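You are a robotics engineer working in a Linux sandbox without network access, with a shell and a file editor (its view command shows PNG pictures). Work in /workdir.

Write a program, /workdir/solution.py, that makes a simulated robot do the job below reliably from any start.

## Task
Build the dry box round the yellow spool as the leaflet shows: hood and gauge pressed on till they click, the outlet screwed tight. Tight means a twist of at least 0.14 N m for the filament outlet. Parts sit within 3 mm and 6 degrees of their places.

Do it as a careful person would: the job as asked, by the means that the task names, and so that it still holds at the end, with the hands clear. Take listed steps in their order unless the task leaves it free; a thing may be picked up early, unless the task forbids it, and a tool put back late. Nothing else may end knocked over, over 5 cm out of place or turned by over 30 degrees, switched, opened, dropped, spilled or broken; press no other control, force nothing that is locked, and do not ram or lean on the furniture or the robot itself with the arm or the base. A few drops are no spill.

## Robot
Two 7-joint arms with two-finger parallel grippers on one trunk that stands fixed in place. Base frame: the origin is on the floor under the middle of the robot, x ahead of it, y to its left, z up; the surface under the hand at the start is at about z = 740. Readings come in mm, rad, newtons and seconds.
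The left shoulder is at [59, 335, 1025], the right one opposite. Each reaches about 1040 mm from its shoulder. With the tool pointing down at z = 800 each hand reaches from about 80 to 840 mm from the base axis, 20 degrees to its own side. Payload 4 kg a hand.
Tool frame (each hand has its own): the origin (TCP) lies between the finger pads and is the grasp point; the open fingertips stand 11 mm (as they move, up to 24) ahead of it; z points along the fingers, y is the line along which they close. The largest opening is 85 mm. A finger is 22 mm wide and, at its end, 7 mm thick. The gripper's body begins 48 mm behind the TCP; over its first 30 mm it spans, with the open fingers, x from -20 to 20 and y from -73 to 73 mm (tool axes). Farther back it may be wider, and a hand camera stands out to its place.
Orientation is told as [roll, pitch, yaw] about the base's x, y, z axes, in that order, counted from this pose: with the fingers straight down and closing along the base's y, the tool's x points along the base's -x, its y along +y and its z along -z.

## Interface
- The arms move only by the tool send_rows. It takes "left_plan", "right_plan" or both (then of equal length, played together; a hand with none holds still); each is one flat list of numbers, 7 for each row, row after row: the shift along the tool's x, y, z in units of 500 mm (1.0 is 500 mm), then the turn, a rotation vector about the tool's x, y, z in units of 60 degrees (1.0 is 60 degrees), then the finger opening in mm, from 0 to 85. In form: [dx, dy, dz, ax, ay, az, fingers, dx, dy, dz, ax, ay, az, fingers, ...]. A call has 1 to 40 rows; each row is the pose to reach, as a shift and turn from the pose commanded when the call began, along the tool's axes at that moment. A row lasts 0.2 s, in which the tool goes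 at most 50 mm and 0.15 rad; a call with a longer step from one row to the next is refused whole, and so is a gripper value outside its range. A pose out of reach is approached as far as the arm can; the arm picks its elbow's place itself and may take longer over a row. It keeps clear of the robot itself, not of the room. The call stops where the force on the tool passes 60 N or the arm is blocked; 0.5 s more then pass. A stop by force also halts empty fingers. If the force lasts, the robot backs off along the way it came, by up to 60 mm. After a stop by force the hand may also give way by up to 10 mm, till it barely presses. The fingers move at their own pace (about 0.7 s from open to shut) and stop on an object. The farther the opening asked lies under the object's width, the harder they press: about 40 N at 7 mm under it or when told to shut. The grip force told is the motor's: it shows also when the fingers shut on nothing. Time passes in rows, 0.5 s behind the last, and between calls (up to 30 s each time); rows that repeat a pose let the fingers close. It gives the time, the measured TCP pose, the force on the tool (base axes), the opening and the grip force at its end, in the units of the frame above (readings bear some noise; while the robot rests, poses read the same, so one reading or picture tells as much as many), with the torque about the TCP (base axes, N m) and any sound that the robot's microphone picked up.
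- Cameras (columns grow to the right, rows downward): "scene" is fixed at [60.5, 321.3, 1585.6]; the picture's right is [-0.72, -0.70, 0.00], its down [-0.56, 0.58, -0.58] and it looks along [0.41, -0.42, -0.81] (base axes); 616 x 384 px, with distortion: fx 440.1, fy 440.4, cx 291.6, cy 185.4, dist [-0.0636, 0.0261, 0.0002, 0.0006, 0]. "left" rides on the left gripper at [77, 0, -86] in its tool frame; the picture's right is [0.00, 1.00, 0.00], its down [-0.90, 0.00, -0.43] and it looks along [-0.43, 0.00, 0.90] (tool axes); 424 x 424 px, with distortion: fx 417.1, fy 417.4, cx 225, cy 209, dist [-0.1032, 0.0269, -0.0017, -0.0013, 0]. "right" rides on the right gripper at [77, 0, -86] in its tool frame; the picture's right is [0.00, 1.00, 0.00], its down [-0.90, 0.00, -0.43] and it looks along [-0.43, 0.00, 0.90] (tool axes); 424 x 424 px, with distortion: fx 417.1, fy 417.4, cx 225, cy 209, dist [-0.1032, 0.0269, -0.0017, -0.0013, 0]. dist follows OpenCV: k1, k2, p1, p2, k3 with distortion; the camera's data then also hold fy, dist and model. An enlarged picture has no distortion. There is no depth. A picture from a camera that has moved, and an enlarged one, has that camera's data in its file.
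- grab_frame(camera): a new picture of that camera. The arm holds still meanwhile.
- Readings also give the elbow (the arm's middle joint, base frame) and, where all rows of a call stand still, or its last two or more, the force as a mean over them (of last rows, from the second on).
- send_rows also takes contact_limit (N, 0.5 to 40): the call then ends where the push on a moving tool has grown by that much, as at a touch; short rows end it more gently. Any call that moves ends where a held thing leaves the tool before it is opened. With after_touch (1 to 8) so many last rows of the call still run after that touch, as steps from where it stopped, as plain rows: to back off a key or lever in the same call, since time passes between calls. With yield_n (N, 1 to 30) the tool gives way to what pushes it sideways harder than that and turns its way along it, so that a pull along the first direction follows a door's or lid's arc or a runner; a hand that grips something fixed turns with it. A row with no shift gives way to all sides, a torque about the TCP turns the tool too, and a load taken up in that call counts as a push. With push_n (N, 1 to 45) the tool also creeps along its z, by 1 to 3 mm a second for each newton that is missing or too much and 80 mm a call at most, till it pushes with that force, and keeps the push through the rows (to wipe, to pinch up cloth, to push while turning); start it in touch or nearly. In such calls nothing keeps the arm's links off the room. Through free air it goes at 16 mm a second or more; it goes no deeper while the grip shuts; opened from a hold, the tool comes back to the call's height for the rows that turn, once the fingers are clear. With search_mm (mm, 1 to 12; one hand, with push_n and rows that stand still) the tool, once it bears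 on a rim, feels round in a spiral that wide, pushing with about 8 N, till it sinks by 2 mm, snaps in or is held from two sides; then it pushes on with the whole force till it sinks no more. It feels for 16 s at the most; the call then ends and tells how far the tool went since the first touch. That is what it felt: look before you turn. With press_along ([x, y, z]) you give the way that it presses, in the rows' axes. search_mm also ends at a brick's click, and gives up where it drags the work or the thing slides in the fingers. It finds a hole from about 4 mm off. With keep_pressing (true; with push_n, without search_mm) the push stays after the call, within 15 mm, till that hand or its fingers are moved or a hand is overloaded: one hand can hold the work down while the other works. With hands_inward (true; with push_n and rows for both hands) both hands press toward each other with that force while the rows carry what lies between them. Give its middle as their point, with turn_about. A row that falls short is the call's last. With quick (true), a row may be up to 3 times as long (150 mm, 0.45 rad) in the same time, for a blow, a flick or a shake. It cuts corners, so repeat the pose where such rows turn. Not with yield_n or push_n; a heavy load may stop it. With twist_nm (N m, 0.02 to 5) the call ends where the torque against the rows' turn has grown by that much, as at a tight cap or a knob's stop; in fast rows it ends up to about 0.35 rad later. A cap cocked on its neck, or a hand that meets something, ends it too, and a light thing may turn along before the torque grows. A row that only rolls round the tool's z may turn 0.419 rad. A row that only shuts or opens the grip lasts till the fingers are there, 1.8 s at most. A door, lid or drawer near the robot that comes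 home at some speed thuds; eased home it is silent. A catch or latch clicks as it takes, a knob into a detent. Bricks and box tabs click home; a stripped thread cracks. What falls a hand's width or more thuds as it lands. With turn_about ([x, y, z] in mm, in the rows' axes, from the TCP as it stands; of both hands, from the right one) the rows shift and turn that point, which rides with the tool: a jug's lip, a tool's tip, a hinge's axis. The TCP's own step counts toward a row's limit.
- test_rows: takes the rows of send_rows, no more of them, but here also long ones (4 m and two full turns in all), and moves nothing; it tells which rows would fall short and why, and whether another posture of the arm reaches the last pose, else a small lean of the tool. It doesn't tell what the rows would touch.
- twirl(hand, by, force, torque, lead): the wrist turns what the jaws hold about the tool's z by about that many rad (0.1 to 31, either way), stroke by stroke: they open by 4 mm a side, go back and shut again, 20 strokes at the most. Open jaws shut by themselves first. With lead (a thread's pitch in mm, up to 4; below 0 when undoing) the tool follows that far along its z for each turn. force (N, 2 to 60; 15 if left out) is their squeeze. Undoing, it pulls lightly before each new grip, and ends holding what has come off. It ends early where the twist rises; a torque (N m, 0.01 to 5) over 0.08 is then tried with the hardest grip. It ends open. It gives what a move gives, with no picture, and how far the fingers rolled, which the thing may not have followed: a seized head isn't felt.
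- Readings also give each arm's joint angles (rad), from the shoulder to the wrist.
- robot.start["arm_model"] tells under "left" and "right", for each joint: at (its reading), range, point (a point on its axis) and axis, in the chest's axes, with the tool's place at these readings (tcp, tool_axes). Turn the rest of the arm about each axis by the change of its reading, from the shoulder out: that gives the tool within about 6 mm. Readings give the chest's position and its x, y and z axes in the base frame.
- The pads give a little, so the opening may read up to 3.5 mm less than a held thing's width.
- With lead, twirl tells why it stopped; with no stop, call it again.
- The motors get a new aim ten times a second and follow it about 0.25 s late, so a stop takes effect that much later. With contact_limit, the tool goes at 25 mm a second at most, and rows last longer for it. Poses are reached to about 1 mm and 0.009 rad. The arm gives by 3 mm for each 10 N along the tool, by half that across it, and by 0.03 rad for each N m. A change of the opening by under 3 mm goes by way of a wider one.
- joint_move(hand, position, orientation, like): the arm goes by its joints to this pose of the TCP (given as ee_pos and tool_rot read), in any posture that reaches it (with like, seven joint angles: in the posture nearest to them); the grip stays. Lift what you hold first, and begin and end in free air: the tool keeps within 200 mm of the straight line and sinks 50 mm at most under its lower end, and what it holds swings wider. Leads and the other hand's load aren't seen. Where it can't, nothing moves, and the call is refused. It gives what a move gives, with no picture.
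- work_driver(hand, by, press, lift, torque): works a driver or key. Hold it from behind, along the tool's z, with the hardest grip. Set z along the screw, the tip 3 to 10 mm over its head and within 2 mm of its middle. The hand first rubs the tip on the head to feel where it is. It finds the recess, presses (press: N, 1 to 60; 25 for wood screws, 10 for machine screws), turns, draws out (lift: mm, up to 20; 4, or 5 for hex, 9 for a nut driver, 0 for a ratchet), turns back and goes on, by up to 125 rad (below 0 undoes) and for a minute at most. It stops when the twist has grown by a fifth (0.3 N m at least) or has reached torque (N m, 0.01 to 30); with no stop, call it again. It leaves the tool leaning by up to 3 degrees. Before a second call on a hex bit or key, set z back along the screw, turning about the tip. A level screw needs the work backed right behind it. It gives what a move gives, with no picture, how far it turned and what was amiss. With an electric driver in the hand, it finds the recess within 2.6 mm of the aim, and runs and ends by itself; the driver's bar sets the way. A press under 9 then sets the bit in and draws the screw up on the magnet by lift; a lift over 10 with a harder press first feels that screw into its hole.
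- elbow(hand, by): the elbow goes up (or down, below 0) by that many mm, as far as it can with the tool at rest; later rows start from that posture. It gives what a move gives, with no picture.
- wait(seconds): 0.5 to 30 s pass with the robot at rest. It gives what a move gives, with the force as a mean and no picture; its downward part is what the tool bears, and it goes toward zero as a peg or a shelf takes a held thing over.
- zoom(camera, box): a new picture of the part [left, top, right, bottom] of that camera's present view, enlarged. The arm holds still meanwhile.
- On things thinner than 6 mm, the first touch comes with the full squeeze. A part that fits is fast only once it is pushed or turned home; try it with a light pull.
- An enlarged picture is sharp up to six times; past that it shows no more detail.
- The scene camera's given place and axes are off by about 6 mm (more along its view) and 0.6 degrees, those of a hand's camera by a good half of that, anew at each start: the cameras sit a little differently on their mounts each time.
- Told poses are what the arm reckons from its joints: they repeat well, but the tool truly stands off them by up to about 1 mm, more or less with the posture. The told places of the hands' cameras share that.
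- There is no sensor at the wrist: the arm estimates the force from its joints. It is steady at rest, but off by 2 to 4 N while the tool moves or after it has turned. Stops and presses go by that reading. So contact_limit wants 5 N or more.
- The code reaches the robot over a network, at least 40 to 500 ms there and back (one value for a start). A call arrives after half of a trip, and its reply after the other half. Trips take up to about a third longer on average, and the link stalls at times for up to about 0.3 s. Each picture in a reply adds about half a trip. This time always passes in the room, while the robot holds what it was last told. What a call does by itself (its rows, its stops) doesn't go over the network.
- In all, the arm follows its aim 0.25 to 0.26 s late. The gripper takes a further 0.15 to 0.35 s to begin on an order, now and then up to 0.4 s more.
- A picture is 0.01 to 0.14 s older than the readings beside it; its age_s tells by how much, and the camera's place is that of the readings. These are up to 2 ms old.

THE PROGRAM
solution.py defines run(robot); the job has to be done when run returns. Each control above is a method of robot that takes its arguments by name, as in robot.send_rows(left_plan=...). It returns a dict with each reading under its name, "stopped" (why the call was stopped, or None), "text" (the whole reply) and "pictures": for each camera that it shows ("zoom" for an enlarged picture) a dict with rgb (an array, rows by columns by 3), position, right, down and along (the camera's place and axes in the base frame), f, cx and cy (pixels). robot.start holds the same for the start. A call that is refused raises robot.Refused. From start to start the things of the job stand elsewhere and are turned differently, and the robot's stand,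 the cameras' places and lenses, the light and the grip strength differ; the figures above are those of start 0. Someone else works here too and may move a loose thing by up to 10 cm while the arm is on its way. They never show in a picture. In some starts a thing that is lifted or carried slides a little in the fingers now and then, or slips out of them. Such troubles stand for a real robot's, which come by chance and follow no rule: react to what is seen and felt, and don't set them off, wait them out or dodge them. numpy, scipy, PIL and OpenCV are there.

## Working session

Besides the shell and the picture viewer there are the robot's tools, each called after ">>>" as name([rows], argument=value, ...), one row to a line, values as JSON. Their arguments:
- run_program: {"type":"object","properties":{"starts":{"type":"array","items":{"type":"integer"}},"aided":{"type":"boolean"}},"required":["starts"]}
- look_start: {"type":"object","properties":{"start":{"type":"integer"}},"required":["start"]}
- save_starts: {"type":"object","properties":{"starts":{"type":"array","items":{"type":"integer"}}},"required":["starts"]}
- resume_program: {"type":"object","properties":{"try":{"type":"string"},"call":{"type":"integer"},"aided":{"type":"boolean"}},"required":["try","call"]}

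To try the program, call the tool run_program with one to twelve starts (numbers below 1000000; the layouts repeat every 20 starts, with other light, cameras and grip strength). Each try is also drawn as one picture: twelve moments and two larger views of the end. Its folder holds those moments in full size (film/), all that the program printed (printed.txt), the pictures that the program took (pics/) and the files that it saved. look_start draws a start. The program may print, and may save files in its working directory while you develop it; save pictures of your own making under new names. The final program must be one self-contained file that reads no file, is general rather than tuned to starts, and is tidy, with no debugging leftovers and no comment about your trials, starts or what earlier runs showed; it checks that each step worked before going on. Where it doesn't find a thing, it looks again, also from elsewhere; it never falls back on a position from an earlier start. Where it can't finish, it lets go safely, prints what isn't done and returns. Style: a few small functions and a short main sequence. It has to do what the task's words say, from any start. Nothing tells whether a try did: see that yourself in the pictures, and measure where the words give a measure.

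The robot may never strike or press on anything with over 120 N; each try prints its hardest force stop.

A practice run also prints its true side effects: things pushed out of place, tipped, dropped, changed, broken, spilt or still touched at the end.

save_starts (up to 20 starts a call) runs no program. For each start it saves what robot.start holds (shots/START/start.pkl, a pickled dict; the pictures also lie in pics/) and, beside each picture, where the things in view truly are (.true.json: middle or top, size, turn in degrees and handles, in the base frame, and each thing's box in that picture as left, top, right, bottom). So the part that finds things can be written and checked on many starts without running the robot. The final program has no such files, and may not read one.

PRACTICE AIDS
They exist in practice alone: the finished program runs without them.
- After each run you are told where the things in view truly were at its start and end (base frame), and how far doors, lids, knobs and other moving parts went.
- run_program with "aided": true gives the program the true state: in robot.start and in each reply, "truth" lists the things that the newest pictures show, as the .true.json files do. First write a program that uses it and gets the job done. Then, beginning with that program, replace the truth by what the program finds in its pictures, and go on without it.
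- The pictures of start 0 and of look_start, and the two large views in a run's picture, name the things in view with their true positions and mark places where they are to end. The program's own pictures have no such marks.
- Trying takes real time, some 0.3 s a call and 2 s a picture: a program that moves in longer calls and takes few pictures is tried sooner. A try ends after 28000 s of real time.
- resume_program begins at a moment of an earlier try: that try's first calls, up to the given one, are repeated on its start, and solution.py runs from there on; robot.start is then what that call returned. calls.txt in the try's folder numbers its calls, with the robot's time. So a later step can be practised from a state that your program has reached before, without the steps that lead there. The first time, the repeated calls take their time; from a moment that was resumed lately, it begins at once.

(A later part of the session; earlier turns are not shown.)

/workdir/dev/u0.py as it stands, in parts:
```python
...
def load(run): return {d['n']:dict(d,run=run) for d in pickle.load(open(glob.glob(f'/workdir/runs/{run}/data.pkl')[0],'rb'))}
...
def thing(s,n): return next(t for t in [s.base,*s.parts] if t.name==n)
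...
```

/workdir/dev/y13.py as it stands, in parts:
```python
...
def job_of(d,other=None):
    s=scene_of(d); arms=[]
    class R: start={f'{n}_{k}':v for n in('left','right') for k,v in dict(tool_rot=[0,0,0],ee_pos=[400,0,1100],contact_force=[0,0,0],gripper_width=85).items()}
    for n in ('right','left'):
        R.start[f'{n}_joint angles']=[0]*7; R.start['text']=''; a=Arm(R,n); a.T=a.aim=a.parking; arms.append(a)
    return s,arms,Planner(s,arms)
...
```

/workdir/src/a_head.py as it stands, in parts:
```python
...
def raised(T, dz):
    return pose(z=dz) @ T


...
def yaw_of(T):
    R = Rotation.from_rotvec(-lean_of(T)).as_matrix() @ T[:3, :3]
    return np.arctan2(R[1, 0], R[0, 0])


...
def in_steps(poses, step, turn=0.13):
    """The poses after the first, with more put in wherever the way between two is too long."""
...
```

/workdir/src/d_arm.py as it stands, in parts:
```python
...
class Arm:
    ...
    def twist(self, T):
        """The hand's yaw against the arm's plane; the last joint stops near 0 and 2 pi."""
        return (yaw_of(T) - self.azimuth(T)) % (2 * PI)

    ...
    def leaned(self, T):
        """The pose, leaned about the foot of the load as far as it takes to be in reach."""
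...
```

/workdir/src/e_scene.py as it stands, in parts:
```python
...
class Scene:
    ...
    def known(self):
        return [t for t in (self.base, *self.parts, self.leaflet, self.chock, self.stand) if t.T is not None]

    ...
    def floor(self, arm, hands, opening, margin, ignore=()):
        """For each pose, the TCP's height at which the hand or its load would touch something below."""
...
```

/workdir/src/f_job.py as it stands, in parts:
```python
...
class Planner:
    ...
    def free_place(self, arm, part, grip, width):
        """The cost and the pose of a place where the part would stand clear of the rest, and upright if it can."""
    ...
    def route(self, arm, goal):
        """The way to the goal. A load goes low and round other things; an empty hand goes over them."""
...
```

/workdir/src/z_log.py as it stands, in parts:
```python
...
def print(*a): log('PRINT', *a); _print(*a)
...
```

>>> run_program(starts=[3,15,16,8,21,24,27,30,31,32,33,34], aided=true)

```text
start 3: the program ran to its end; ended at 360 s after 188 calls; force stops 1, the hardest at 60 N; side effects: db spool on the floor; picture: runs/038_start3/film.png
truly, at the start (base frame, mm): dry box base middle [605.0, -83.0, 760.0], turned -78.0 degrees; spool roller middle [357.0, 205.0, 753.0], turned -128.0 degrees; spool roller middle [454.0, 196.0, 753.0], turned -100.0 degrees; desiccant pod middle [501.0, 112.0, 749.0], turned 90.0 degrees; small filament spool middle [554.0, 290.0, 817.0], turned -6.0 degrees; dry box hood middle [484.0, -151.0, 840.0], turned 87.0 degrees; humidity gauge middle [363.0, -163.0, 749.0], turned -130.0 degrees; filament outlet middle [439.0, 316.0, 754.0], turned -119.0 degrees; spool chock middle [554.0, 290.0, 753.0], turned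 -6.0 degrees; red motor lead middle [499.0, -400.0, 743.0]; outlet stand middle [375.0, 20.0, 747.0], turned -90.0 degrees; red plug middle [375.0, -374.0, 746.0], turned 90.0 degrees; dry box leaflet middle [828.0, -30.0, 873.0], turned -101.0 degrees; red plug middle [375.0, -426.0, 746.0], turned 90.0 degrees
truly, at the end (base frame, mm): dry box base middle [606.0, -83.0, 760.0], turned -78.0 degrees; spool roller middle [614.0, -124.0, 774.0], turned -78.0 degrees; spool roller middle [597.0, -41.0, 774.0], turned -79.0 degrees; desiccant pod middle [606.0, -82.0, 759.0], turned -51.0 degrees; small filament spool middle [538.0, 877.0, 22.0], turned -165.0 degrees; dry box hood middle [482.0, -150.0, 840.0], turned 89.0 degrees; humidity gauge middle [363.0, -163.0, 749.0], turned -130.0 degrees; filament outlet middle [439.0, 316.0, 754.0], turned -119.0 degrees; green plug middle [359.0, -569.0, 746.0], turned 0.0 degrees; green plug middle [411.0, -569.0, 746.0], turned 0.0 degrees; red plug middle [375.0, -426.0, 746.0], turned 90.0 degrees; stepper driver unit middle [510.0, -665.0, 757.0], turned -90.0 degrees; red motor lead middle [499.0, -400.0, 743.0]; green motor lead middle [385.0, -694.0, 743.0]; motor test rig middle [610.0, -665.0, 776.0], turned -90.0 degrees
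Trouble with the spool: stopped in row 24 (left hand): the held thing left the tool
Trouble with the spool: stopped in row 24 (left hand): the force on the tool passed its limit at 60 N (the readings are from after the stop)
Not done: the spool is nowhere to be seen. Still to fit: spool, hood, gauge, outlet
real 522 pics 60

start 15: the program ran to its end; ended at 636 s after 297 calls; force stops 0; side effects: none; picture: runs/038_start15/film.png
truly, at the start (base frame, mm): dry box base middle [537.0, 39.0, 760.0], turned 112.0 degrees; spool roller middle [356.0, 100.0, 753.0], turned -58.0 degrees; spool roller middle [399.0, 280.0, 753.0], turned -102.0 degrees; desiccant pod middle [504.0, -132.0, 749.0], turned -75.0 degrees; small filament spool middle [518.0, 247.0, 817.0], turned -49.0 degrees; dry box hood middle [619.0, -237.0, 840.0], turned 18.0 degrees; humidity gauge middle [354.0, -202.0, 749.0], turned 137.0 degrees; filament outlet middle [574.0, -97.0, 754.0], turned 65.0 degrees; spool chock middle [518.0, 247.0, 753.0], turned -49.0 degrees; outlet stand middle [375.0, -30.0, 747.0], turned -90.0 degrees
truly, at the end (base frame, mm): dry box base middle [537.0, 40.0, 760.0], turned 112.0 degrees; spool roller middle [522.0, 79.0, 774.0], turned 112.0 degrees; small filament spool middle [539.0, 40.0, 842.0], turned -68.0 degrees; dry box hood middle [537.0, 40.0, 850.0], turned 112.0 degrees; filament outlet middle [517.0, 90.0, 936.0], turned -57.0 degrees; red plug middle [375.0, -476.0, 746.0], turned 90.0 degrees; red plug middle [375.0, -424.0, 746.0], turned 90.0 degrees; green plug middle [359.0, -620.0, 746.0], turned 0.0 degrees; green plug middle [411.0, -620.0, 746.0], turned 0.0 degrees; red motor lead middle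 [499.0, -450.0, 743.0]; stepper driver unit middle [510.0, -715.0, 757.0], turned -90.0 degrees; green motor lead middle [385.0, -744.0, 743.0]
The dry box is built.
real 868 pics 73

start 16: the program ran to its end; ended at 610 s after 320 calls; force stops 0; side effects: none; picture: runs/038_start16/film.png
truly, at the start (base frame, mm): dry box base middle [419.0, 11.0, 760.0], turned 94.0 degrees; spool roller middle [308.0, 104.0, 753.0], turned -61.0 degrees; spool roller middle [375.0, 175.0, 753.0], turned -92.0 degrees; desiccant pod middle [275.0, -4.0, 749.0], turned -97.0 degrees; small filament spool middle [544.0, 128.0, 817.0], turned -53.0 degrees; dry box hood middle [425.0, -327.0, 840.0], turned -87.0 degrees; humidity gauge middle [367.0, -157.0, 749.0], turned -109.0 degrees; filament outlet middle [239.0, -166.0, 754.0], turned 44.0 degrees; spool chock middle [544.0, 128.0, 753.0], turned -53.0 degrees; dry box leaflet middle [771.0, -2.0, 873.0], turned -92.0 degrees; outlet stand middle [275.0, -80.0, 747.0], turned -90.0 degrees; red motor lead middle [399.0, -500.0, 743.0]
truly, at the end (base frame, mm): dry box base middle [414.0, 14.0, 760.0], turned 97.0 degrees; spool roller middle [409.0, 56.0, 774.0], turned -83.0 degrees; small filament spool middle [415.0, 14.0, 841.0], turned -83.0 degrees; dry box hood middle [414.0, 14.0, 850.0], turned -83.0 degrees; filament outlet middle [421.0, -40.0, 936.0], turned 158.0 degrees; red motor lead middle [399.0, -500.0, 743.0]; red plug middle [275.0, -526.0, 746.0], turned 90.0 degrees; red plug middle [275.0, -474.0, 746.0], turned 90.0 degrees; green plug middle [311.0, -670.0, 746.0], turned 0.0 degrees; green plug middle [259.0, -670.0, 746.0], turned 0.0 degrees; stepper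 driver unit middle [410.0, -765.0, 757.0], turned -90.0 degrees; motor test rig middle [510.0, -765.0, 776.0], turned -90.0 degrees
Trouble with the roller: stopped in row 16 (right hand): the held thing left the tool
Trouble with the roller: no hand can take it
The dry box is built.
real 890 pics 85

start 8: the program ran to its end; ended at 577 s after 276 calls; force stops 0; side effects: none; picture: runs/038_start8/film.png
truly, at the start (base frame, mm): dry box base middle [588.0, 0.0, 760.0], turned -73.0 degrees; spool roller middle [413.0, 34.0, 753.0], turned -61.0 degrees; spool roller middle [499.0, 266.0, 753.0], turned -111.0 degrees; desiccant pod middle [466.0, -138.0, 749.0], turned 128.0 degrees; small filament spool middle [613.0, 246.0, 817.0], turned -48.0 degrees; dry box hood middle [637.0, -293.0, 840.0], turned 16.0 degrees; humidity gauge middle [611.0, -167.0, 749.0], turned 130.0 degrees; filament outlet middle [717.0, 140.0, 754.0], turned -129.0 degrees; spool chock middle [613.0, 246.0, 753.0], turned -48.0 degrees; outlet stand middle [425.0, -30.0, 747.0], turned -90.0 degrees; red plug middle [425.0, -424.0, 746.0], turned 90.0 degrees; red motor lead middle [549.0, -450.0, 743.0]; red plug middle [425.0, -476.0, 746.0], turned 90.0 degrees; dry box leaflet middle [887.0, -10.0, 873.0], turned -91.0 degrees
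truly, at the end (base frame, mm): dry box base middle [588.0, -1.0, 760.0], turned -74.0 degrees; spool roller middle [577.0, 40.0, 774.0], turned -74.0 degrees; spool roller middle [599.0, -42.0, 774.0], turned 106.0 degrees; small filament spool middle [587.0, -1.0, 842.0], turned -74.0 degrees; dry box hood middle [588.0, -1.0, 850.0], turned 106.0 degrees; humidity gauge middle [602.0, -49.0, 931.0], turned 131.0 degrees; filament outlet middle [574.0, 51.0, 936.0], turned -42.0 degrees; red plug middle [425.0, -476.0, 746.0], turned 90.0 degrees; green plug middle [409.0, -619.0, 746.0], turned 0.0 degrees; red plug middle [425.0, -424.0, 746.0], turned 90.0 degrees; green plug middle [461.0, -619.0, 746.0], turned 0.0 degrees; red motor lead middle [549.0, -450.0, 743.0]; green motor lead middle [435.0, -744.0, 743.0]; stepper driver unit middle [560.0, -715.0, 757.0], turned -90.0 degrees
The dry box is built.
real 807 pics 69

start 21: the program ran to its end; ended at 621 s after 278 calls; force stops 0; side effects: none; picture: runs/038_start21/film.png
truly, at the start (base frame, mm): dry box base middle [433.0, -3.0, 760.0], turned -98.0 degrees; spool roller middle [348.0, 153.0, 753.0], turned -79.0 degrees; spool roller middle [352.0, 285.0, 753.0], turned -95.0 degrees; desiccant pod middle [432.0, -282.0, 749.0], turned -86.0 degrees; small filament spool middle [590.0, 192.0, 817.0], turned -13.0 degrees; dry box hood middle [551.0, -147.0, 840.0], turned 93.0 degrees; humidity gauge middle [345.0, -260.0, 749.0], turned -96.0 degrees; filament outlet middle [335.0, 48.0, 754.0], turned 71.0 degrees; spool chock middle [590.0, 192.0, 753.0], turned -13.0 degrees; dry box leaflet middle [813.0, -94.0, 873.0], turned -93.0 degrees; outlet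 stand middle [325.0, -30.0, 747.0], turned -90.0 degrees; red motor lead middle [449.0, -450.0, 743.0]; red plug middle [325.0, -424.0, 746.0], turned 90.0 degrees
truly, at the end (base frame, mm): small filament spool middle [416.0, 4.0, 842.0], turned -119.0 degrees; dry box hood middle [416.0, 4.0, 850.0], turned 61.0 degrees; filament outlet middle [442.0, 52.0, 936.0], turned 163.0 degrees; red plug middle [325.0, -476.0, 746.0], turned 90.0 degrees; green plug middle [361.0, -619.0, 746.0], turned 0.0 degrees; red plug middle [325.0, -424.0, 746.0], turned 90.0 degrees; red motor lead middle [449.0, -450.0, 743.0]; green plug middle [309.0, -619.0, 746.0], turned 0.0 degrees; stepper driver unit middle [460.0, -715.0, 757.0], turned -90.0 degrees; green motor lead middle [335.0, -744.0, 743.0]; motor test rig middle [560.0, -715.0, 776.0], turned -90.0 degrees
The dry box is built.
real 861 pics 73

start 24: the program ran to its end; ended at 549 s after 277 calls; force stops 0; side effects: none; picture: runs/038_start24/film.png
truly, at the start (base frame, mm): dry box base middle [551.0, 27.0, 760.0], turned 165.0 degrees; spool roller middle [342.0, 73.0, 753.0], turned -122.0 degrees; spool roller middle [320.0, 165.0, 753.0], turned -93.0 degrees; desiccant pod middle [377.0, -250.0, 749.0], turned 117.0 degrees; small filament spool middle [486.0, 197.0, 817.0], turned -11.0 degrees; dry box hood middle [539.0, -293.0, 840.0], turned -48.0 degrees; humidity gauge middle [308.0, -108.0, 749.0], turned 142.0 degrees; filament outlet middle [421.0, -102.0, 754.0], turned -47.0 degrees; spool chock middle [486.0, 197.0, 753.0], turned -11.0 degrees; dry box leaflet middle [808.0, -9.0, 873.0], turned -94.0 degrees; outlet stand middle [325.0, -30.0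, 747.0], turned -90.0 degrees; red motor lead middle [449.0, -450.0, 743.0]
truly, at the end (base frame, mm): dry box base middle [549.0, 23.0, 760.0], turned 159.0 degrees; spool roller middle [510.0, 38.0, 774.0], turned 159.0 degrees; spool roller middle [589.0, 8.0, 774.0], turned -21.0 degrees; desiccant pod middle [549.0, 23.0, 759.0], turned 21.0 degrees; small filament spool middle [549.0, 23.0, 842.0], turned -21.0 degrees; dry box hood middle [549.0, 23.0, 850.0], turned 159.0 degrees; humidity gauge middle [596.0, 5.0, 931.0], turned 164.0 degrees; filament outlet middle [499.0, 42.0, 936.0], turned 163.0 degrees; red plug middle [325.0, -476.0, 746.0], turned 90.0 degrees; green plug middle [361.0, -620.0, 746.0], turned 0.0 degrees; red plug middle [325.0, -424.0, 746.0], turned 90.0 degrees; red motor lead middle [449.0, -450.0, 743.0]; green plug middle [309.0, -620.0, 746.0], turned 0.0 degrees; stepper driver unit middle [460.0, -715.0, 757.0], turned -90.0 degrees; green motor lead middle [335.0, -744.0, 743.0]; motor test rig middle [560.0, -715.0, 776.0], turned -90.0 degrees
The dry box is built.
real 815 pics 71

start 27: the program ran to its end; ended at 708 s after 339 calls; force stops 1, the hardest at 102 N; side effects: none; picture: runs/038_start27/film.png
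truly, at the start (base frame, mm): dry box base middle [551.0, 34.0, 760.0], turned -83.0 degrees; spool roller middle [417.0, 112.0, 753.0], turned -98.0 degrees; spool roller middle [527.0, 297.0, 753.0], turned -106.0 degrees; desiccant pod middle [650.0, -162.0, 749.0], turned -143.0 degrees; small filament spool middle [641.0, 253.0, 817.0], turned -52.0 degrees; dry box hood middle [608.0, -283.0, 840.0], turned -150.0 degrees; humidity gauge middle [436.0, 36.0, 749.0], turned -45.0 degrees; filament outlet middle [673.0, -77.0, 754.0], turned 126.0 degrees; outlet stand middle [425.0, -30.0, 747.0], turned -90.0 degrees; spool chock middle [641.0, 253.0, 753.0], turned -52.0 degrees
truly, at the end (base frame, mm): dry box base middle [545.0, 45.0, 760.0], turned -99.0 degrees; spool roller middle [538.0, 3.0, 774.0], turned -99.0 degrees; spool roller middle [552.0, 86.0, 774.0], turned -99.0 degrees; desiccant pod middle [545.0, 45.0, 759.0], turned 179.0 degrees; small filament spool middle [545.0, 45.0, 842.0], turned -99.0 degrees; dry box hood middle [545.0, 45.0, 850.0], turned -99.0 degrees; filament outlet middle [537.0, -9.0, 936.0], turned -143.0 degrees; red plug middle [425.0, -476.0, 746.0], turned 90.0 degrees; green plug middle [409.0, -620.0, 746.0], turned 0.0 degrees; red plug middle [425.0, -424.0, 746.0], turned 90.0 degrees; green plug middle [461.0, -620.0, 746.0], turned 0.0 degrees; red motor lead middle [549.0, -450.0, 743.0]; green motor lead middle [435.0, -744.0, 743.0]; stepper driver unit middle [560.0, -715.0, 757.0], turned -90.0 degrees
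Trouble with the outlet: the fingers missed it
Trouble with the outlet: stopped in row 26 (right hand): the force on the tool passed its limit at 102 N (the readings are from after the stop)
The dry box is built.
real 975 pics 87

start 30: the program ran to its end; ended at 549 s after 275 calls; force stops 0; side effects: none; picture: runs/038_start30/film.png
truly, at the start (base frame, mm): dry box base middle [459.0, -66.0, 760.0], turned 2.0 degrees; spool roller middle [319.0, 151.0, 753.0], turned -57.0 degrees; spool roller middle [323.0, 243.0, 753.0], turned -58.0 degrees; desiccant pod middle [305.0, -290.0, 749.0], turned -68.0 degrees; small filament spool middle [485.0, 208.0, 817.0], turned -28.0 degrees; dry box hood middle [535.0, -284.0, 840.0], turned 46.0 degrees; humidity gauge middle [357.0, 34.0, 749.0], turned -63.0 degrees; filament outlet middle [482.0, 79.0, 754.0], turned 79.0 degrees; spool chock middle [485.0, 208.0, 753.0], turned -28.0 degrees; outlet stand middle [275.0, -30.0, 747.0], turned -90.0 degrees; dry box leaflet middle [768.0, -27.0, 873.0], turned -92.0 degrees; red motor lead middle [399.0, -450.0, 743.0]; red plug middle [275.0, -424.0, 746.0], turned 90.0 degrees
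truly, at the end (base frame, mm): dry box base middle [459.0, -76.0, 760.0], turned -9.0 degrees; spool roller middle [417.0, -70.0, 774.0], turned -9.0 degrees; small filament spool middle [459.0, -76.0, 842.0], turned -9.0 degrees; dry box hood middle [459.0, -76.0, 850.0], turned 171.0 degrees; humidity gauge middle [508.0, -84.0, 931.0], turned -99.0 degrees; filament outlet middle [406.0, -67.0, 936.0], turned 70.0 degrees; red motor lead middle [399.0, -450.0, 743.0]; red plug middle [275.0, -476.0, 746.0], turned 90.0 degrees; green plug middle [311.0, -619.0, 746.0], turned 0.0 degrees; red plug middle [275.0, -424.0, 746.0], turned 90.0 degrees; green plug middle [259.0, -619.0, 746.0], turned 0.0 degrees; stepper driver unit middle [410.0, -715.0, 757.0], turned -90.0 degrees; motor test rig middle [510.0, -715.0, 776.0], turned -90.0 degrees; green motor lead middle [285.0, -744.0, 743.0]
The dry box is built.
real 801 pics 71

start 31: the program ran to its end; ended at 696 s after 277 calls; force stops 0; side effects: none; picture: runs/038_start31/film.png
truly, at the start (base frame, mm): dry box base middle [541.0, 90.0, 760.0], turned 140.0 degrees; spool roller middle [312.0, 90.0, 753.0], turned -105.0 degrees; spool roller middle [318.0, 288.0, 753.0], turned -122.0 degrees; desiccant pod middle [361.0, -93.0, 749.0], turned 147.0 degrees; small filament spool middle [483.0, 300.0, 817.0], turned -34.0 degrees; dry box hood middle [328.0, -242.0, 840.0], turned 88.0 degrees; humidity gauge middle [557.0, -144.0, 749.0], turned -168.0 degrees; filament outlet middle [296.0, -55.0, 754.0], turned -139.0 degrees; spool chock middle [483.0, 300.0, 753.0], turned -34.0 degrees; outlet stand middle [325.0, 20.0, 747.0], turned -90.0 degrees; red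 plug middle [325.0, -374.0, 746.0], turned 90.0 degrees; red motor lead middle [449.0, -400.0, 743.0]; dry box leaflet middle [775.0, 98.0, 873.0], turned -93.0 degrees
truly, at the end (base frame, mm): dry box base middle [534.0, 80.0, 760.0], turned 126.0 degrees; spool roller middle [509.0, 114.0, 774.0], turned -54.0 degrees; spool roller middle [559.0, 46.0, 774.0], turned 126.0 degrees; small filament spool middle [534.0, 80.0, 842.0], turned -54.0 degrees; dry box hood middle [534.0, 80.0, 850.0], turned 126.0 degrees; humidity gauge middle [563.0, 40.0, 931.0], turned -164.0 degrees; filament outlet middle [502.0, 124.0, 936.0], turned -24.0 degrees; green plug middle [361.0, -569.0, 746.0], turned 0.0 degrees; green plug middle [309.0, -569.0, 746.0], turned 0.0 degrees; red plug middle [325.0, -426.0, 746.0], turned 90.0 degrees; stepper driver unit middle [460.0, -665.0, 757.0], turned -90.0 degrees; red motor lead middle [449.0, -400.0, 743.0]; red plug middle [325.0, -374.0, 746.0], turned 90.0 degrees; green motor lead middle [335.0, -694.0, 743.0]; motor test rig middle [560.0, -665.0, 776.0], turned -90.0 degrees; spool chock middle [483.0, 300.0, 753.0], turned -34.0 degrees
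The dry box is built.
real 929 pics 72

start 32: the program ran to its end; ended at 652 s after 340 calls; force stops 0; side effects: none; picture: runs/038_start32/film.png
truly, at the start (base frame, mm): dry box base middle [571.0, -3.0, 760.0], turned -6.0 degrees; spool roller middle [374.0, -5.0, 753.0], turned -63.0 degrees; spool roller middle [385.0, 132.0, 753.0], turned -63.0 degrees; desiccant pod middle [386.0, -188.0, 749.0], turned 145.0 degrees; small filament spool middle [596.0, 201.0, 817.0], turned -20.0 degrees; dry box hood middle [585.0, -231.0, 840.0], turned -156.0 degrees; humidity gauge middle [361.0, -299.0, 749.0], turned -4.0 degrees; filament outlet middle [530.0, -90.0, 754.0], turned 154.0 degrees; outlet stand middle [375.0, -80.0, 747.0], turned -90.0 degrees; spool chock middle [596.0, 201.0, 753.0], turned -20.0 degrees; dry box leaflet middle [820.0, 5.0, 873.0], turned -93.0 degrees; red motor lead middle [499.0, -500.0, 743.0]; red plug middle [375.0, -474.0, 746.0], turned 90.0 degrees
truly, at the end (base frame, mm): dry box base middle [571.0, -3.0, 760.0], turned -6.0 degrees; spool roller middle [613.0, -8.0, 774.0], turned -6.0 degrees; spool roller middle [529.0, 1.0, 774.0], turned -6.0 degrees; small filament spool middle [571.0, -4.0, 842.0], turned -6.0 degrees; dry box hood middle [571.0, -3.0, 850.0], turned 174.0 degrees; humidity gauge middle [621.0, -9.0, 931.0], turned 13.0 degrees; filament outlet middle [517.0, 3.0, 936.0], turned -99.0 degrees; red plug middle [375.0, -526.0, 746.0], turned 90.0 degrees; red plug middle [375.0, -474.0, 746.0], turned 90.0 degrees; red motor lead middle [499.0, -500.0, 743.0]; green plug middle [359.0, -669.0, 746.0], turned 0.0 degrees; green plug middle [411.0, -669.0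, 746.0], turned 0.0 degrees; stepper driver unit middle [510.0, -765.0, 757.0], turned -90.0 degrees
Trouble with the outlet: stopped in row 14 (right hand): the held thing left the tool
The dry box is built.
real 937 pics 89

start 33: the program ran to its end; ended at 577 s after 274 calls; force stops 0; side effects: none; picture: runs/038_start33/film.png
truly, at the start (base frame, mm): dry box base middle [566.0, -167.0, 760.0], turned 108.0 degrees; spool roller middle [396.0, 124.0, 753.0], turned -96.0 degrees; spool roller middle [304.0, 148.0, 753.0], turned -78.0 degrees; desiccant pod middle [423.0, -121.0, 749.0], turned -57.0 degrees; small filament spool middle [592.0, 144.0, 817.0], turned -15.0 degrees; dry box hood middle [438.0, -376.0, 840.0], turned -82.0 degrees; humidity gauge middle [534.0, -1.0, 749.0], turned 35.0 degrees; filament outlet middle [344.0, 61.0, 754.0], turned 13.0 degrees; spool chock middle [592.0, 144.0, 753.0], turned -15.0 degrees; outlet stand middle [325.0, -80.0, 747.0], turned -90.0 degrees; red motor lead middle [449.0, -500.0, 743.0]; red plug middle [325.0, -474.0, 746.0], turned 90.0 degrees; red plug middle [325.0, -526.0, 746.0], turned 90.0 degrees
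truly, at the end (base frame, mm): dry box base middle [566.0, -167.0, 760.0], turned 108.0 degrees; spool roller middle [554.0, -127.0, 774.0], turned -72.0 degrees; desiccant pod middle [567.0, -167.0, 759.0], turned 157.0 degrees; small filament spool middle [567.0, -167.0, 841.0], turned -72.0 degrees; dry box hood middle [566.0, -167.0, 850.0], turned -72.0 degrees; humidity gauge middle [551.0, -120.0, 931.0], turned 18.0 degrees; filament outlet middle [583.0, -219.0, 936.0], turned 49.0 degrees; red plug middle [325.0, -526.0, 746.0], turned 90.0 degrees; red plug middle [325.0, -474.0, 746.0], turned 90.0 degrees; red motor lead middle [449.0, -500.0, 743.0]; green plug middle [361.0, -669.0, 746.0], turned 0.0 degrees; green plug middle [309.0, -669.0, 746.0], turned 0.0 degrees; stepper driver unit middle [460.0, -765.0, 757.0], turned -90.0 degrees
The dry box is built.
real 843 pics 73

start 34: the program ran to its end; ended at 684 s after 322 calls; force stops 0; side effects: none; picture: runs/038_start34/film.png
truly, at the start (base frame, mm): dry box base middle [488.0, 110.0, 760.0], turned 26.0 degrees; spool roller middle [332.0, 149.0, 753.0], turned -92.0 degrees; spool roller middle [330.0, 306.0, 753.0], turned -55.0 degrees; desiccant pod middle [357.0, -187.0, 749.0], turned -103.0 degrees; small filament spool middle [469.0, 266.0, 817.0], turned 1.0 degrees; dry box hood middle [498.0, -174.0, 840.0], turned 2.0 degrees; humidity gauge middle [559.0, -16.0, 749.0], turned 48.0 degrees; filament outlet middle [438.0, -289.0, 754.0], turned -118.0 degrees; outlet stand middle [325.0, 20.0, 747.0], turned -90.0 degrees; spool chock middle [469.0, 266.0, 753.0], turned 1.0 degrees
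truly, at the end (base frame, mm): dry box base middle [488.0, 109.0, 760.0], turned 26.0 degrees; spool roller middle [450.0, 90.0, 774.0], turned -154.0 degrees; spool roller middle [527.0, 127.0, 774.0], turned 26.0 degrees; desiccant pod middle [488.0, 110.0, 759.0], turned -103.0 degrees; small filament spool middle [489.0, 108.0, 842.0], turned 26.0 degrees; dry box hood middle [488.0, 109.0, 850.0], turned -154.0 degrees; humidity gauge middle [533.0, 131.0, 931.0], turned 56.0 degrees; filament outlet middle [440.0, 86.0, 936.0], turned -166.0 degrees; green plug middle [361.0, -569.0, 746.0], turned 0.0 degrees; green plug middle [309.0, -569.0, 746.0], turned 0.0 degrees; red plug middle [325.0, -426.0, 746.0], turned 90.0 degrees; stepper driver unit middle [460.0, -665.0, 757.0], turned -90.0 degrees; red motor lead middle [449.0, -400.0, 743.0]; green motor lead middle [335.0, -694.0, 743.0]; motor test rig middle [560.0, -665.0, 776.0], turned -90.0 degrees; spool chock middle [468.0, 266.0, 753.0], turned 1.0 degrees
Trouble with the pod: stopped in row 8 (left hand): the held thing left the tool
Trouble with the pod: stopped in row 13 (left hand): the held thing left the tool
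The dry box is built.
real 1017 pics 86
```

```bash
cd /workdir; for s in 21 31 24 8; do echo == $s; grep -n "twirl" runs/038_start$s/log.txt | tail -5 | cut -c1-230; done; echo; sed -n '/PICK spool/,$p' runs/038_start3/log.txt | head -24 | cut -c1-170; echo; sed -n '/PICK outlet/,$p' runs/038_start27/log.txt | grep -v twirl | cut -c1-170
```

```text
== 21
92: 267  555.1        twirl ['fingers rolled: 1.449'] [440.2, 50.7, 961.1]
93: 269  566.0        twirl ['fingers rolled: 1.449'] [440.0, 51.1, 961.2]
94: 271  577.5        twirl ['fingers rolled: 1.449'] [439.4, 50.6, 961.8]
95: 273  595.7        twirl ['fingers rolled: 1.065', 'stopped: the twist at the wrist rose to the torque asked for'] [441.1, 51.4, 961.0]
96: 275  611.0        twirl ['fingers rolled: 0.035', 'stopped: the twist at the wrist rose to the torque asked for'] [442.2, 51.2, 962.4]
== 31
91: 266  628.8        twirl ['fingers rolled: 1.449'] [500.2, 124.0, 960.9]
92: 268  640.4        twirl ['fingers rolled: 1.449'] [500.3, 123.2, 961.4]
93: 270  651.7        twirl ['fingers rolled: 1.449'] [500.5, 123.2, 960.8]
94: 272  670.2        twirl ['fingers rolled: 1.065', 'stopped: the twist at the wrist rose to the torque asked for'] [501.2, 123.3, 961.4]
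95: 274  685.6        twirl ['fingers rolled: 0.035', 'stopped: the twist at the wrist rose to the torque asked for'] [499.7, 123.3, 962.0]
== 24
90: 266  484.8        twirl ['fingers rolled: 1.449'] [498.9, 41.5, 961.1]
91: 268  495.7        twirl ['fingers rolled: 1.449'] [498.9, 41.5, 961.3]
92: 270  506.2        twirl ['fingers rolled: 1.449'] [499.1, 42.2, 961.2]
93: 272  523.8        twirl ['fingers rolled: 1.047', 'stopped: the twist at the wrist rose to the torque asked for'] [499.6, 42.4, 961.0]
94: 274  538.9        twirl ['fingers rolled: 0.017', 'stopped: the twist at the wrist rose to the torque asked for'] [498.8, 42.2, 961.1]
== 8
88: 265  514.9        twirl ['fingers rolled: 1.449'] [572.5, 50.5, 961.6]
89: 267  525.5        twirl ['fingers rolled: 1.449'] [572.7, 50.3, 961.1]
90: 269  536.5        twirl ['fingers rolled: 1.449'] [572.4, 50.4, 960.9]
91: 271  553.5        twirl ['fingers rolled: 1.047', 'stopped: the twist at the wrist rose to the torque asked for'] [572.8, 51.5, 961.7]
92: 273  567.7        twirl ['fingers rolled: 0.035', 'stopped: the twist at the wrist rose to the torque asked for'] [572.7, 51.4, 961.5]

 133  201.1 PICK spool left [553. 290. 875.] twist 3.13 lean 0.0 cost 49 True
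 138  209.0    grip 0.50 [  -0.3   -0.1 -128. ] lean [ 0.1 -0. ] w 44.1  [ 0.7 -0.5  1.1] 1.0 truetilt 90
 140  223.8        send_rows ['stopped in row 24 (left hand): the held thing left the tool; the commanded pose is now the measured one'] [544.6, -93.8, 1012.7]
 140  223.8 PRINT Trouble with the spool: stopped in row 24 (left hand): the held thing left the tool
 142  230.2        send_rows ['stopped in row 24 (left hand): the force on the tool passed its limit at 60 N (the readings are from after the'] [582.3, -21.8, 981.9]
 142  230.2 PRINT Trouble with the spool: stopped in row 24 (left hand): the force on the tool passed its limit at 60 N (the readings are from after the stop)
 147  248.7    grip 0.19 [  -0.3   -0.1 -128. ] lean [ 0.1 -0. ] w 60.1  [  1.9 -20.3 -34.4] 1.6 truetilt 61
 154  258.2   LOWER spool False proud -9.5 F -2.18 lag [-0.   0.1 -0.2] stretch 516
 158  263.4        send_rows ['heard: thud'] [551.5, 288.8, 945.6]
 163  285.5    examine spool 0.03 [552 287 817] yaw -5 tilt 0 ERR [  14.3 -589.6  795. ] -20.3 truetilt 0
 187  351.0 PRINT Not done: the spool is nowhere to be seen. Still to fit: spool, hood, gauge, outlet

 242  421.8 PICK outlet right [673. -77. 772.] twist 1.45 lean 0.0 cost 47 True
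 245  427.9 PRINT Trouble with the outlet: the fingers missed it
 251  435.4    examine outlet 0.00 [672 -78 754] yaw 1 tilt 0 ERR [60.4 50.4  1. ]  truetilt 90
 253  435.4    examine outlet 0.67 [ 610 -130  753] yaw 130 tilt 90 ERR [-2.4 -2.4  0.1]  truetilt 90
 255  442.9    examine outlet 0.79 [ 611 -130  751] yaw -48 tilt 50 ERR [-0.9 -1.8 -2. ]  truetilt 90
 257  448.5    examine outlet 0.80 [ 611 -129  752] yaw -55 tilt 50 ERR [-0.8 -1.3 -0.9]  truetilt 90
 259  454.1    examine outlet 0.85 [ 611 -129  753] yaw -49 tilt 90 ERR [-1.  -1.   0.1]  truetilt 90
 259  454.1 PICK outlet right [ 600. -138.  768.] twist 3.52 lean 0.8 cost 235 False
 265  466.8    grip 0.43 [ -9.1   0.2 -30.5] lean [ 0.2 44.2] w 25.9  [0.5 0.4 1.4]  truetilt 90
 266  473.7        send_rows ['stopped in row 26 (right hand): the force on the tool passed its limit at 102 N (the readings are from after t'] [592.1, -163.5, 891.2]
 266  473.7 PRINT Trouble with the outlet: stopped in row 26 (right hand): the force on the tool passed its limit at 102 N (the readings are from after the stop)
 269  483.1    grip 0.41 [-10.2   0.2 -30.5] lean [ 0.4 44.1] w 25.9  [-1.3 -0.2  1.5]  truetilt 0
 275  492.0   LOWER outlet True proud 0.6 F 7.56 lag [0.6 0.2 3.1] stretch 534
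 281  501.1    examine outlet 0.93 [ 591 -179  754] yaw 89 tilt 0 ERR [-0.2 -0.9  0. ]  truetilt 0
 283  503.1    examine outlet 0.96 [ 591 -179  754] yaw 88 tilt 0 ERR [-0.4 -0.6  0. ]  truetilt 0
 283  503.1 PICK outlet right [ 591. -179.  772.] twist 1.26 lean 0.0 cost 11 True
 288  510.7    grip 0.80 [ -0.2  -0.  -32. ] lean [-0.2  0. ] w 25.9  [-0.  -0.1  0.2]  truetilt 1
 291  521.9    grip 0.80 [ -0.1  -0.  -31.9] lean [-0.4  0. ] w 25.9  [ 0.6 -0.   0.4]  truetilt 0
 292  521.9    track hood False 0.07 [545  41 850] yaw -82 tilt 0 ERR [ 6.6 -0.2  0. ] 11.3 truetilt 0
 293  521.9    examine hood 0.90 [540  45 850] yaw -93 tilt 0 ERR [ 0.4 -0.4  0. ] -0.1 truetilt 0
 295  524.8    grip 0.90 [ -0.2  -0.1 -31.8] lean [-0.6 -0. ] w 25.9  [ 0.4 -0.2 -0.1]  truetilt 0
 296  524.8    track hood True 0.66 [540  45 850] yaw -93 tilt 0 ERR [ 0.2 -0.1  0. ] -0.2 truetilt 0
 298  526.9    grip 0.90 [ -0.2  -0.1 -31.8] lean [-0.6 -0. ] w 25.9  [ 0.5 -0.3  0.4]  truetilt 0
 307  540.1   LOWER outlet True proud -0.3 F 3.83 lag [ 0.4 -0.5  2.4] stretch 620
 338  700.7 PRINT The dry box is built.
```

View /workdir/runs/038_start3/film.png

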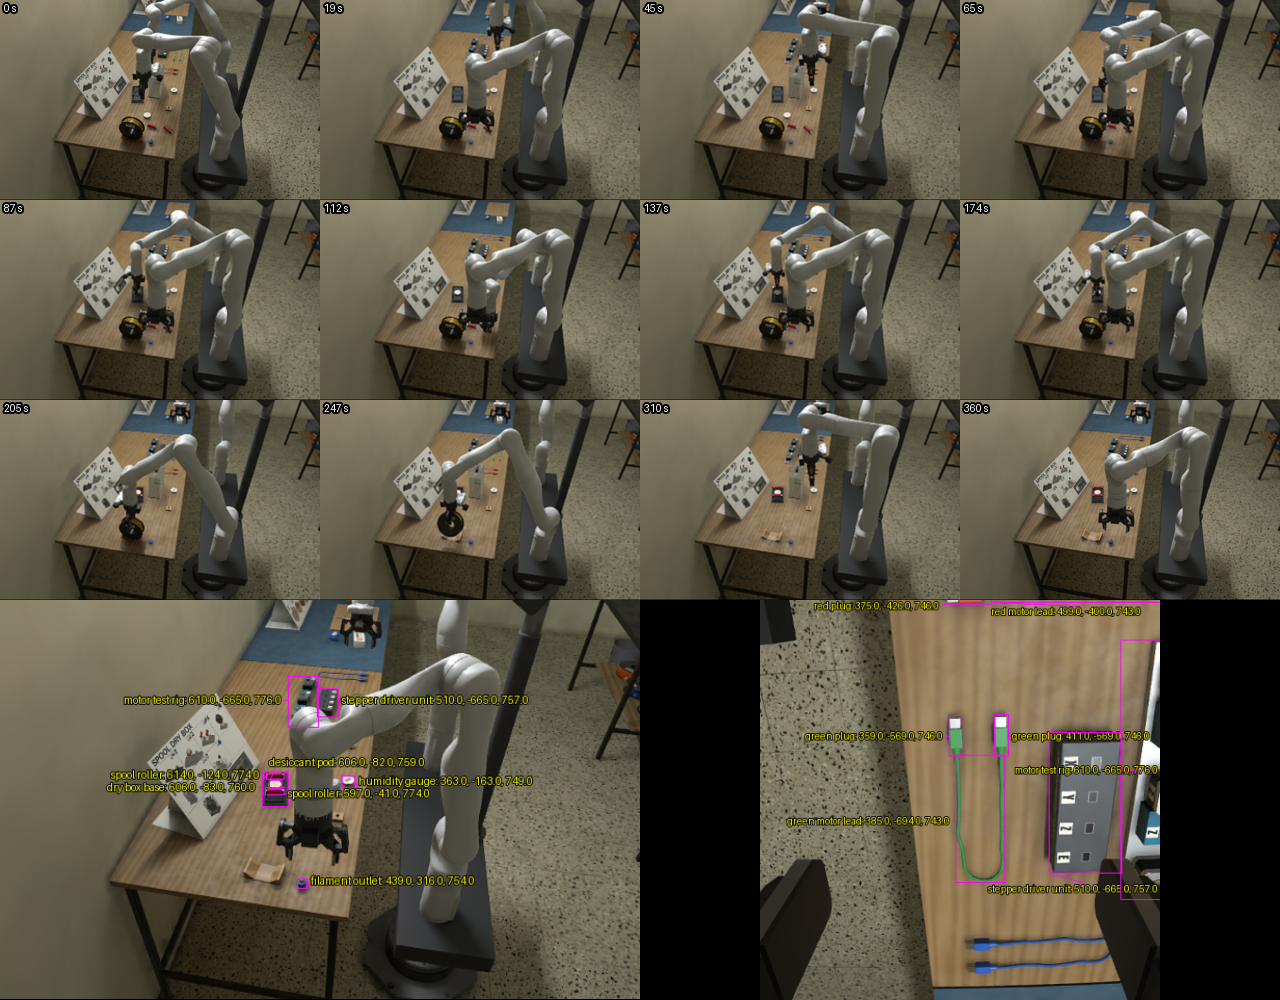

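```bash
cd /workdir; awk '$1>=137 && $1<=158' runs/038_start3/joints.txt | cut -c1-170; ls runs/038_start3/pics | sed -n '1,400p' | awk -F_ '$1>=138 && $1<=150' | tr '\n' ' '; echo; awk '$1>=240 && $1<=276' runs/038_start27/joints.txt | cut -c1-170
```

```text
137 send_ l [553 290 891] [-0.0, 0.0, 3.05] q [0.11, 0.58, 0.04, 1.58, -0.02, 0.98, 0.03] w 44.1 F [-0.5, 0.3, -4.6]
139 send_ l [ 538    5 1021] [-0.0, -0.0, 2.08] q [0.5, 0.69, -0.21, 0.95, 0.14, 1.51, 0.38] w 44.1 F [-0.5, 1.3, -4.0]
140 send_ l [ 545  -94 1013] [-0.03, 0.04, 1.79] q [0.65, 0.86, -0.24, 0.65, 0.19, 1.59, 0.56] w 58.9 F [-1.0, 1.4, -3.3]
141 send_ l [ 544  -94 1014] [-0.03, 0.04, 1.79] q [0.65, 0.87, -0.24, 0.64, 0.19, 1.6, 0.56] w 58.5 F [0.3, 1.3, -3.5]
142 send_ l [582 -22 982] [0.08, 0.12, 2.02] q [0.42, 0.81, -0.27, 0.88, 0.07, 1.41, 0.52] w 60.1 F [-1.0, 0.4, -2.1]
143 send_ l [584 -19 981] [0.04, 0.11, 2.02] q [0.44, 0.79, -0.25, 0.9, 0.09, 1.39, 0.5] w 60.1 F [0.5, 0.6, -3.5]
144 send_ l [566 155 913] [0.03, -0.04, -1.95] q [0.5, 0.64, 0.32, 1.42, -0.26, 1.1, -1.31] w 60.1 F [-0.5, 0.3, -3.5]
145 send_ l [552 291 899] [0.01, -0.01, -0.09] q [0.58, 0.67, 0.82, 1.6, -0.52, 1.1, -2.68] w 60.1 F [1.7, 2.8, -2.6]
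147 send_ l [552 291 899] [0.01, -0.01, -0.09] q [0.58, 0.67, 0.82, 1.6, -0.52, 1.1, -2.68] w 60.1 F [1.8, 2.8, -2.7]
148 send_ l [553 289 882] [0.01, -0.0, -0.09] q [0.56, 0.7, 0.8, 1.61, -0.55, 1.07, -2.66] w 60.1 F [0.5, 3.0, -2.0]
149 send_ l [552 288 878] [0.01, -0.0, -0.09] q [0.56, 0.7, 0.8, 1.61, -0.55, 1.06, -2.66] w 60.1 F [0.5, 2.6, -2.5]
150 send_ l [552 289 876] [0.01, -0.0, -0.09] q [0.56, 0.7, 0.79, 1.62, -0.56, 1.05, -2.66] w 60.1 F [0.5, 4.0, -2.4]
151 send_ l [552 288 873] [0.01, -0.0, -0.09] q [0.56, 0.71, 0.79, 1.62, -0.56, 1.05, -2.66] w 60.1 F [1.0, 2.3, -2.2]
152 send_ l [552 289 871] [0.01, -0.0, -0.09] q [0.56, 0.71, 0.79, 1.62, -0.56, 1.04, -2.65] w 60.1 F [0.3, 3.0, -3.2]
153 send_ l [552 289 868] [0.01, -0.0, -0.09] q [0.56, 0.72, 0.79, 1.63, -0.56, 1.04, -2.65] w 60.1 F [0.7, 3.2, -2.6]
154 send_ l [552 289 866] [0.0, -0.0, -0.09] q [0.56, 0.72, 0.78, 1.63, -0.57, 1.03, -2.65] w 60.1 F [0.6, 2.8, -2.3]
155 send_ l [552 289 866] [0.0, -0.0, -0.09] q [0.56, 0.72, 0.78, 1.63, -0.57, 1.03, -2.65] w 60.1 F [0.8, 3.1, -2.4]
156 send_ l [552 289 866] [-0.0, -0.0, -0.1] q [0.55, 0.72, 0.78, 1.63, -0.57, 1.03, -2.63] w 72.5 F [1.1, 3.8, 0.4]
157 send_ l [552 289 911] [-0.0, -0.0, -0.1] q [0.57, 0.65, 0.82, 1.58, -0.52, 1.13, -2.67] w 72.5 F [0.5, 3.1, -0.6]
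158 send_ l [552 289 946] [-0.0, -0.0, -0.1] q [0.58, 0.62, 0.84, 1.52, -0.48, 1.22, -2.71] w 85.0 F [0.9, 2.9, -0.4]

241 send_ r [673 -78 836] [0.0, -0.0, 1.82] q [0.51, 1.04, 0.34, 0.84, -0.3, 1.29, -1.57] w 85.1 F [-0.5, 1.7, -2.1]
243 send_ r [672 -77 797] [-0.0, -0.0, 1.84] q [0.51, 1.09, 0.32, 0.89, -0.3, 1.21, -1.54] w 43.6 F [-0.9, 1.3, 0.8]
244 send_ r [673 -77 772] [-0.0, -0.0, 1.84] q [0.51, 1.12, 0.32, 0.9, -0.31, 1.16, -1.54] w 43.6 F [0.9, 0.6, -1.1]
245 send_ r [673 -77 772] [-0.0, -0.0, 1.84] q [0.51, 1.12, 0.32, 0.9, -0.31, 1.16, -1.54] w 0.0 F [0.8, 0.7, -1.3]
246 send_ r [673 -77 772] [-0.0, -0.0, 1.84] q [0.51, 1.12, 0.32, 0.9, -0.31, 1.16, -1.54] w 0.0 F [0.6, 0.8, -1.3]
247 send_ r [673 -77 772] [-0.0, -0.0, 1.84] q [0.51, 1.12, 0.32, 0.9, -0.31, 1.16, -1.54] w 14.0 F [0.8, 0.5, -1.5]
248 send_ r [673 -77 817] [-0.0, -0.0, 1.84] q [0.5, 1.06, 0.32, 0.87, -0.3, 1.25, -1.55] w 14.0 F [0.0, -0.5, -0.7]
249 send_ r [672 -77 852] [0.0, -0.0, 1.84] q [0.5, 1.03, 0.33, 0.82, -0.29, 1.33, -1.56] w 85.1 F [-0.2, 0.2, -1.5]
250 send_ r [ 680 -106 1001] [-0.0, 0.0, 1.83] q [0.42, 0.98, 0.34, 0.44, -0.28, 1.74, -1.58] w 85.1 F [0.9, -1.4, -2.0]
254 send_ r [ 632 -112 1000] [0.0, 0.0, -2.45] q [0.36, 0.78, -0.01, 0.83, 0.01, 1.52, 0.32] w 85.1 F [2.4, 0.4, -3.1]
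256 send_ r [ 634 -120 1000] [0.0, 0.0, -2.62] q [0.36, 0.78, 0.02, 0.83, -0.01, 1.52, 0.18] w 85.1 F [0.8, 0.8, -4.1]
258 send_ r [ 597 -152  833] [-0.11, 0.29, -2.51] q [0.11, 0.7, -0.14, 1.64, -0.24, 0.59, 0.63] w 85.1 F [-0.4, -0.8, -1.2]
260 send_ r [ 565 -168  813] [-0.0, 0.8, -2.43] q [-0.58, 1.02, -0.94, 2.2, -0.35, -0.45, 1.28] w 85.1 F [1.7, -2.1, -1.3]
261 send_ r [ 587 -150  785] [0.0, 0.8, -2.42] q [-0.5, 1.1, -0.9, 2.13, -0.33, -0.49, 1.28] w 43.2 F [1.6, -1.3, -2.5]
262 send_ r [ 600 -138  767] [0.0, 0.8, -2.42] q [-0.46, 1.15, -0.87, 2.08, -0.32, -0.5, 1.28] w 43.2 F [-1.1, -1.4, -0.2]
263 send_ r [ 600 -138  768] [-0.0, 0.8, -2.43] q [-0.47, 1.15, -0.87, 2.08, -0.32, -0.49, 1.28] w 25.9 F [-0.1, -0.1, 2.5]
264 send_ r [ 600 -138  783] [-0.0, 0.8, -2.43] q [-0.46, 1.1, -0.88, 2.08, -0.34, -0.46, 1.27] w 25.9 F [-1.0, -0.2, -1.1]
266 send_ r [ 592 -164  891] [0.08, -0.56, -1.05] q [1.05, 0.81, 0.79, 1.54, 0.01, 0.84, 1.63] w 25.9 F [-0.5, 0.9, -1.3]
267 send_ r [ 592 -162  893] [0.08, -0.56, -1.05] q [1.06, 0.81, 0.8, 1.54, 0.01, 0.84, 1.63] w 25.9 F [-1.3, 1.9, -0.2]
268 send_ r [ 590 -195  791] [-0.01, -0.77, 1.58] q [0.19, 1.03, 0.6, 1.55, -1.31, 1.39, -0.57] w 25.9 F [-0.2, 0.1, 1.5]
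270 send_ r [ 590 -194  776] [-0.02, -0.77, 1.58] q [0.18, 1.06, 0.58, 1.56, -1.34, 1.37, -0.54] w 25.9 F [-0.2, -0.1, 1.0]
271 send_ r [ 590 -194  772] [-0.01, -0.77, 1.57] q [0.19, 1.07, 0.6, 1.56, -1.34, 1.38, -0.55] w 25.9 F [-0.3, 0.1, 0.6]
272 send_ r [ 590 -194  772] [-0.01, -0.77, 1.57] q [0.19, 1.07, 0.6, 1.56, -1.34, 1.37, -0.54] w 25.9 F [-0.2, 0.4, 1.0]
273 send_ r [ 590 -194  770] [-0.01, -0.77, 1.57] q [0.19, 1.08, 0.6, 1.56, -1.35, 1.37, -0.54] w 25.9 F [-0.2, -0.1, 1.6]
274 send_ r [ 590 -194  770] [-0.01, -0.77, 1.57] q [0.19, 1.08, 0.6, 1.56, -1.35, 1.37, -0.54] w 25.9 F [-1.1, -0.2, 4.3]
275 send_ r [ 591 -194  770] [-0.01, -0.77, 1.57] q [0.19, 1.08, 0.59, 1.55, -1.35, 1.38, -0.54] w 25.9 F [-2.3, -0.7, 7.5]
276 send_ r [ 591 -194  770] [-0.01, -0.77, 1.57] q [0.19, 1.08, 0.6, 1.55, -1.35, 1.37, -0.54] w 25.9 F [-0.5, -0.3, 2.8]
```

```bash
cd /workdir/dev; cat > y14.py <<'E'
from y13 import *
d=load('038_start27')[265]; s,arms,P=job_of(d); a=arms[0]; o=thing(s,'outlet')
a.T=a.aim=d['T']; a.load=o; a.grip=d['grip']; a.opening=0; a.width=25.9; a.joints=[-0.46, 1.1, -0.88, 2.08, -0.34, -0.46, 1.27]
c,place=P.free_place(a,o,a.grip,a.width); goal=raised(place,22)@inv(a.grip); print(c,place[:3,3],goal[:3,3],goal[:3,2])
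way=P.route(a,goal)
ps=[a.leaned(T) for T in in_steps([a.aim,*way,goal],21)]; ps=in_steps([a.aim,*ps],48,.145)
for i,T in enumerate(ps): print(i+1,T[:3,3].round(),T[:3,2],'yaw %.2f tw %.2f'%(yaw_of(T),a.twist(T)),'floor',[round(s.floor(a,[T],26,m)[0]) for m in (0,10,22)])
print([(t.name,t.T[:3,3]) for t in s.known()])
E
python y14.py | cut -c1-220
```

```text
1234.9186296432465 [ 590. -180.  740.] [ 582.63 -167.23  790.18] [-0.35  0.6   0.72]
1 [ 600. -138.  786.] [-0.54 -0.47  0.7 ] yaw -2.43 tw 3.51 floor [769, 769, 769]
2 [ 599. -140.  788.] [-0.53 -0.41  0.74] yaw -2.35 tw 3.60 floor [772, 772, 772]
3 [ 598. -142.  790.] [-0.53 -0.35  0.77] yaw -2.27 tw 3.68 floor [774, 774, 774]
4 [ 597. -143.  792.] [-0.52 -0.29  0.8 ] yaw -2.18 tw 3.77 floor [776, 776, 776]
5 [ 597. -144.  811.] [-0.52 -0.27  0.81] yaw -2.16 tw 3.79 floor [777, 777, 777]
6 [ 597. -145.  830.] [-0.52 -0.25  0.82] yaw -2.13 tw 3.82 floor [777, 777, 777]
7 [ 596. -145.  850.] [-0.52 -0.23  0.82] yaw -2.10 tw 3.85 floor [778, 778, 778]
8 [ 595. -147.  859.] [-0.51 -0.16  0.84] yaw -2.02 tw 3.93 floor [780, 780, 836]
9 [ 594. -149.  871.] [-0.5  -0.1   0.86] yaw -1.94 tw 4.02 floor [781, 781, 845]
10 [ 593. -150.  880.] [-0.49 -0.03  0.87] yaw -1.86 tw 4.10 floor [781, 855, 857]
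11 [ 592. -152.  890.] [-0.48  0.03  0.88] yaw -1.78 tw 4.18 floor [853, 865, 866]
12 [ 591. -154.  901.] [-0.47  0.1   0.88] yaw -1.70 tw 4.27 floor [876, 876, 876]
13 [ 590. -155.  911.] [-0.45  0.17  0.87] yaw -1.62 tw 4.35 floor [887, 887, 887]
14 [ 589. -157.  921.] [-0.44  0.24  0.87] yaw -1.53 tw 4.43 floor [897, 897, 897]
15 [ 588. -159.  930.] [-0.43  0.3   0.85] yaw -1.45 tw 4.52 floor [907, 907, 907]
16 [ 587. -160.  939.] [-0.41  0.37  0.83] yaw -1.37 tw 4.60 floor [916, 916, 916]
17 [ 586. -162.  946.] [-0.4   0.43  0.81] yaw -1.29 tw 4.68 floor [921, 925, 925]
18 [ 585. -164.  953.] [-0.38  0.49  0.78] yaw -1.21 tw 4.77 floor [927, 932, 932]
19 [ 584. -166.  958.] [-0.36  0.55  0.75] yaw -1.13 tw 4.85 floor [935, 937, 939]
20 [ 583. -167.  958.] [-0.35  0.6   0.72] yaw -1.05 tw 4.93 floor [934, 944, 944]
21 [ 583. -167.  937.] [-0.35  0.6   0.72] yaw -1.05 tw 4.93 floor [934, 944, 944]
22 [ 583. -167.  916.] [-0.35  0.6   0.72] yaw -1.05 tw 4.93 floor [934, 944, 944]
23 [ 583. -167.  895.] [-0.35  0.6   0.72] yaw -1.05 tw 4.93 floor [934, 944, 944]
24 [ 583. -167.  874.] [-0.35  0.6   0.72] yaw -1.05 tw 4.93 floor [934, 944, 944]
25 [ 583. -167.  853.] [-0.35  0.6   0.72] yaw -1.05 tw 4.93 floor [934, 944, 944]
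26 [ 583. -167.  832.] [-0.35  0.6   0.72] yaw -1.05 tw 4.93 floor [934, 944, 944]
27 [ 583. -167.  811.] [-0.35  0.6   0.72] yaw -1.05 tw 4.93 floor [934, 944, 944]
28 [ 583. -167.  790.] [-0.35  0.6   0.72] yaw -1.05 tw 4.93 floor [934, 944, 944]
[('base', array([552.14,  33.82, 740.  ])), ('pod', array([552.14,  33.82, 750.  ])), ('roller', array([557.16,  -7.88, 761.  ])), ('roller', array([547.13,  75.52, 761.  ])), ('spool', array([552.14,  33.82, 772.  ])), 
```

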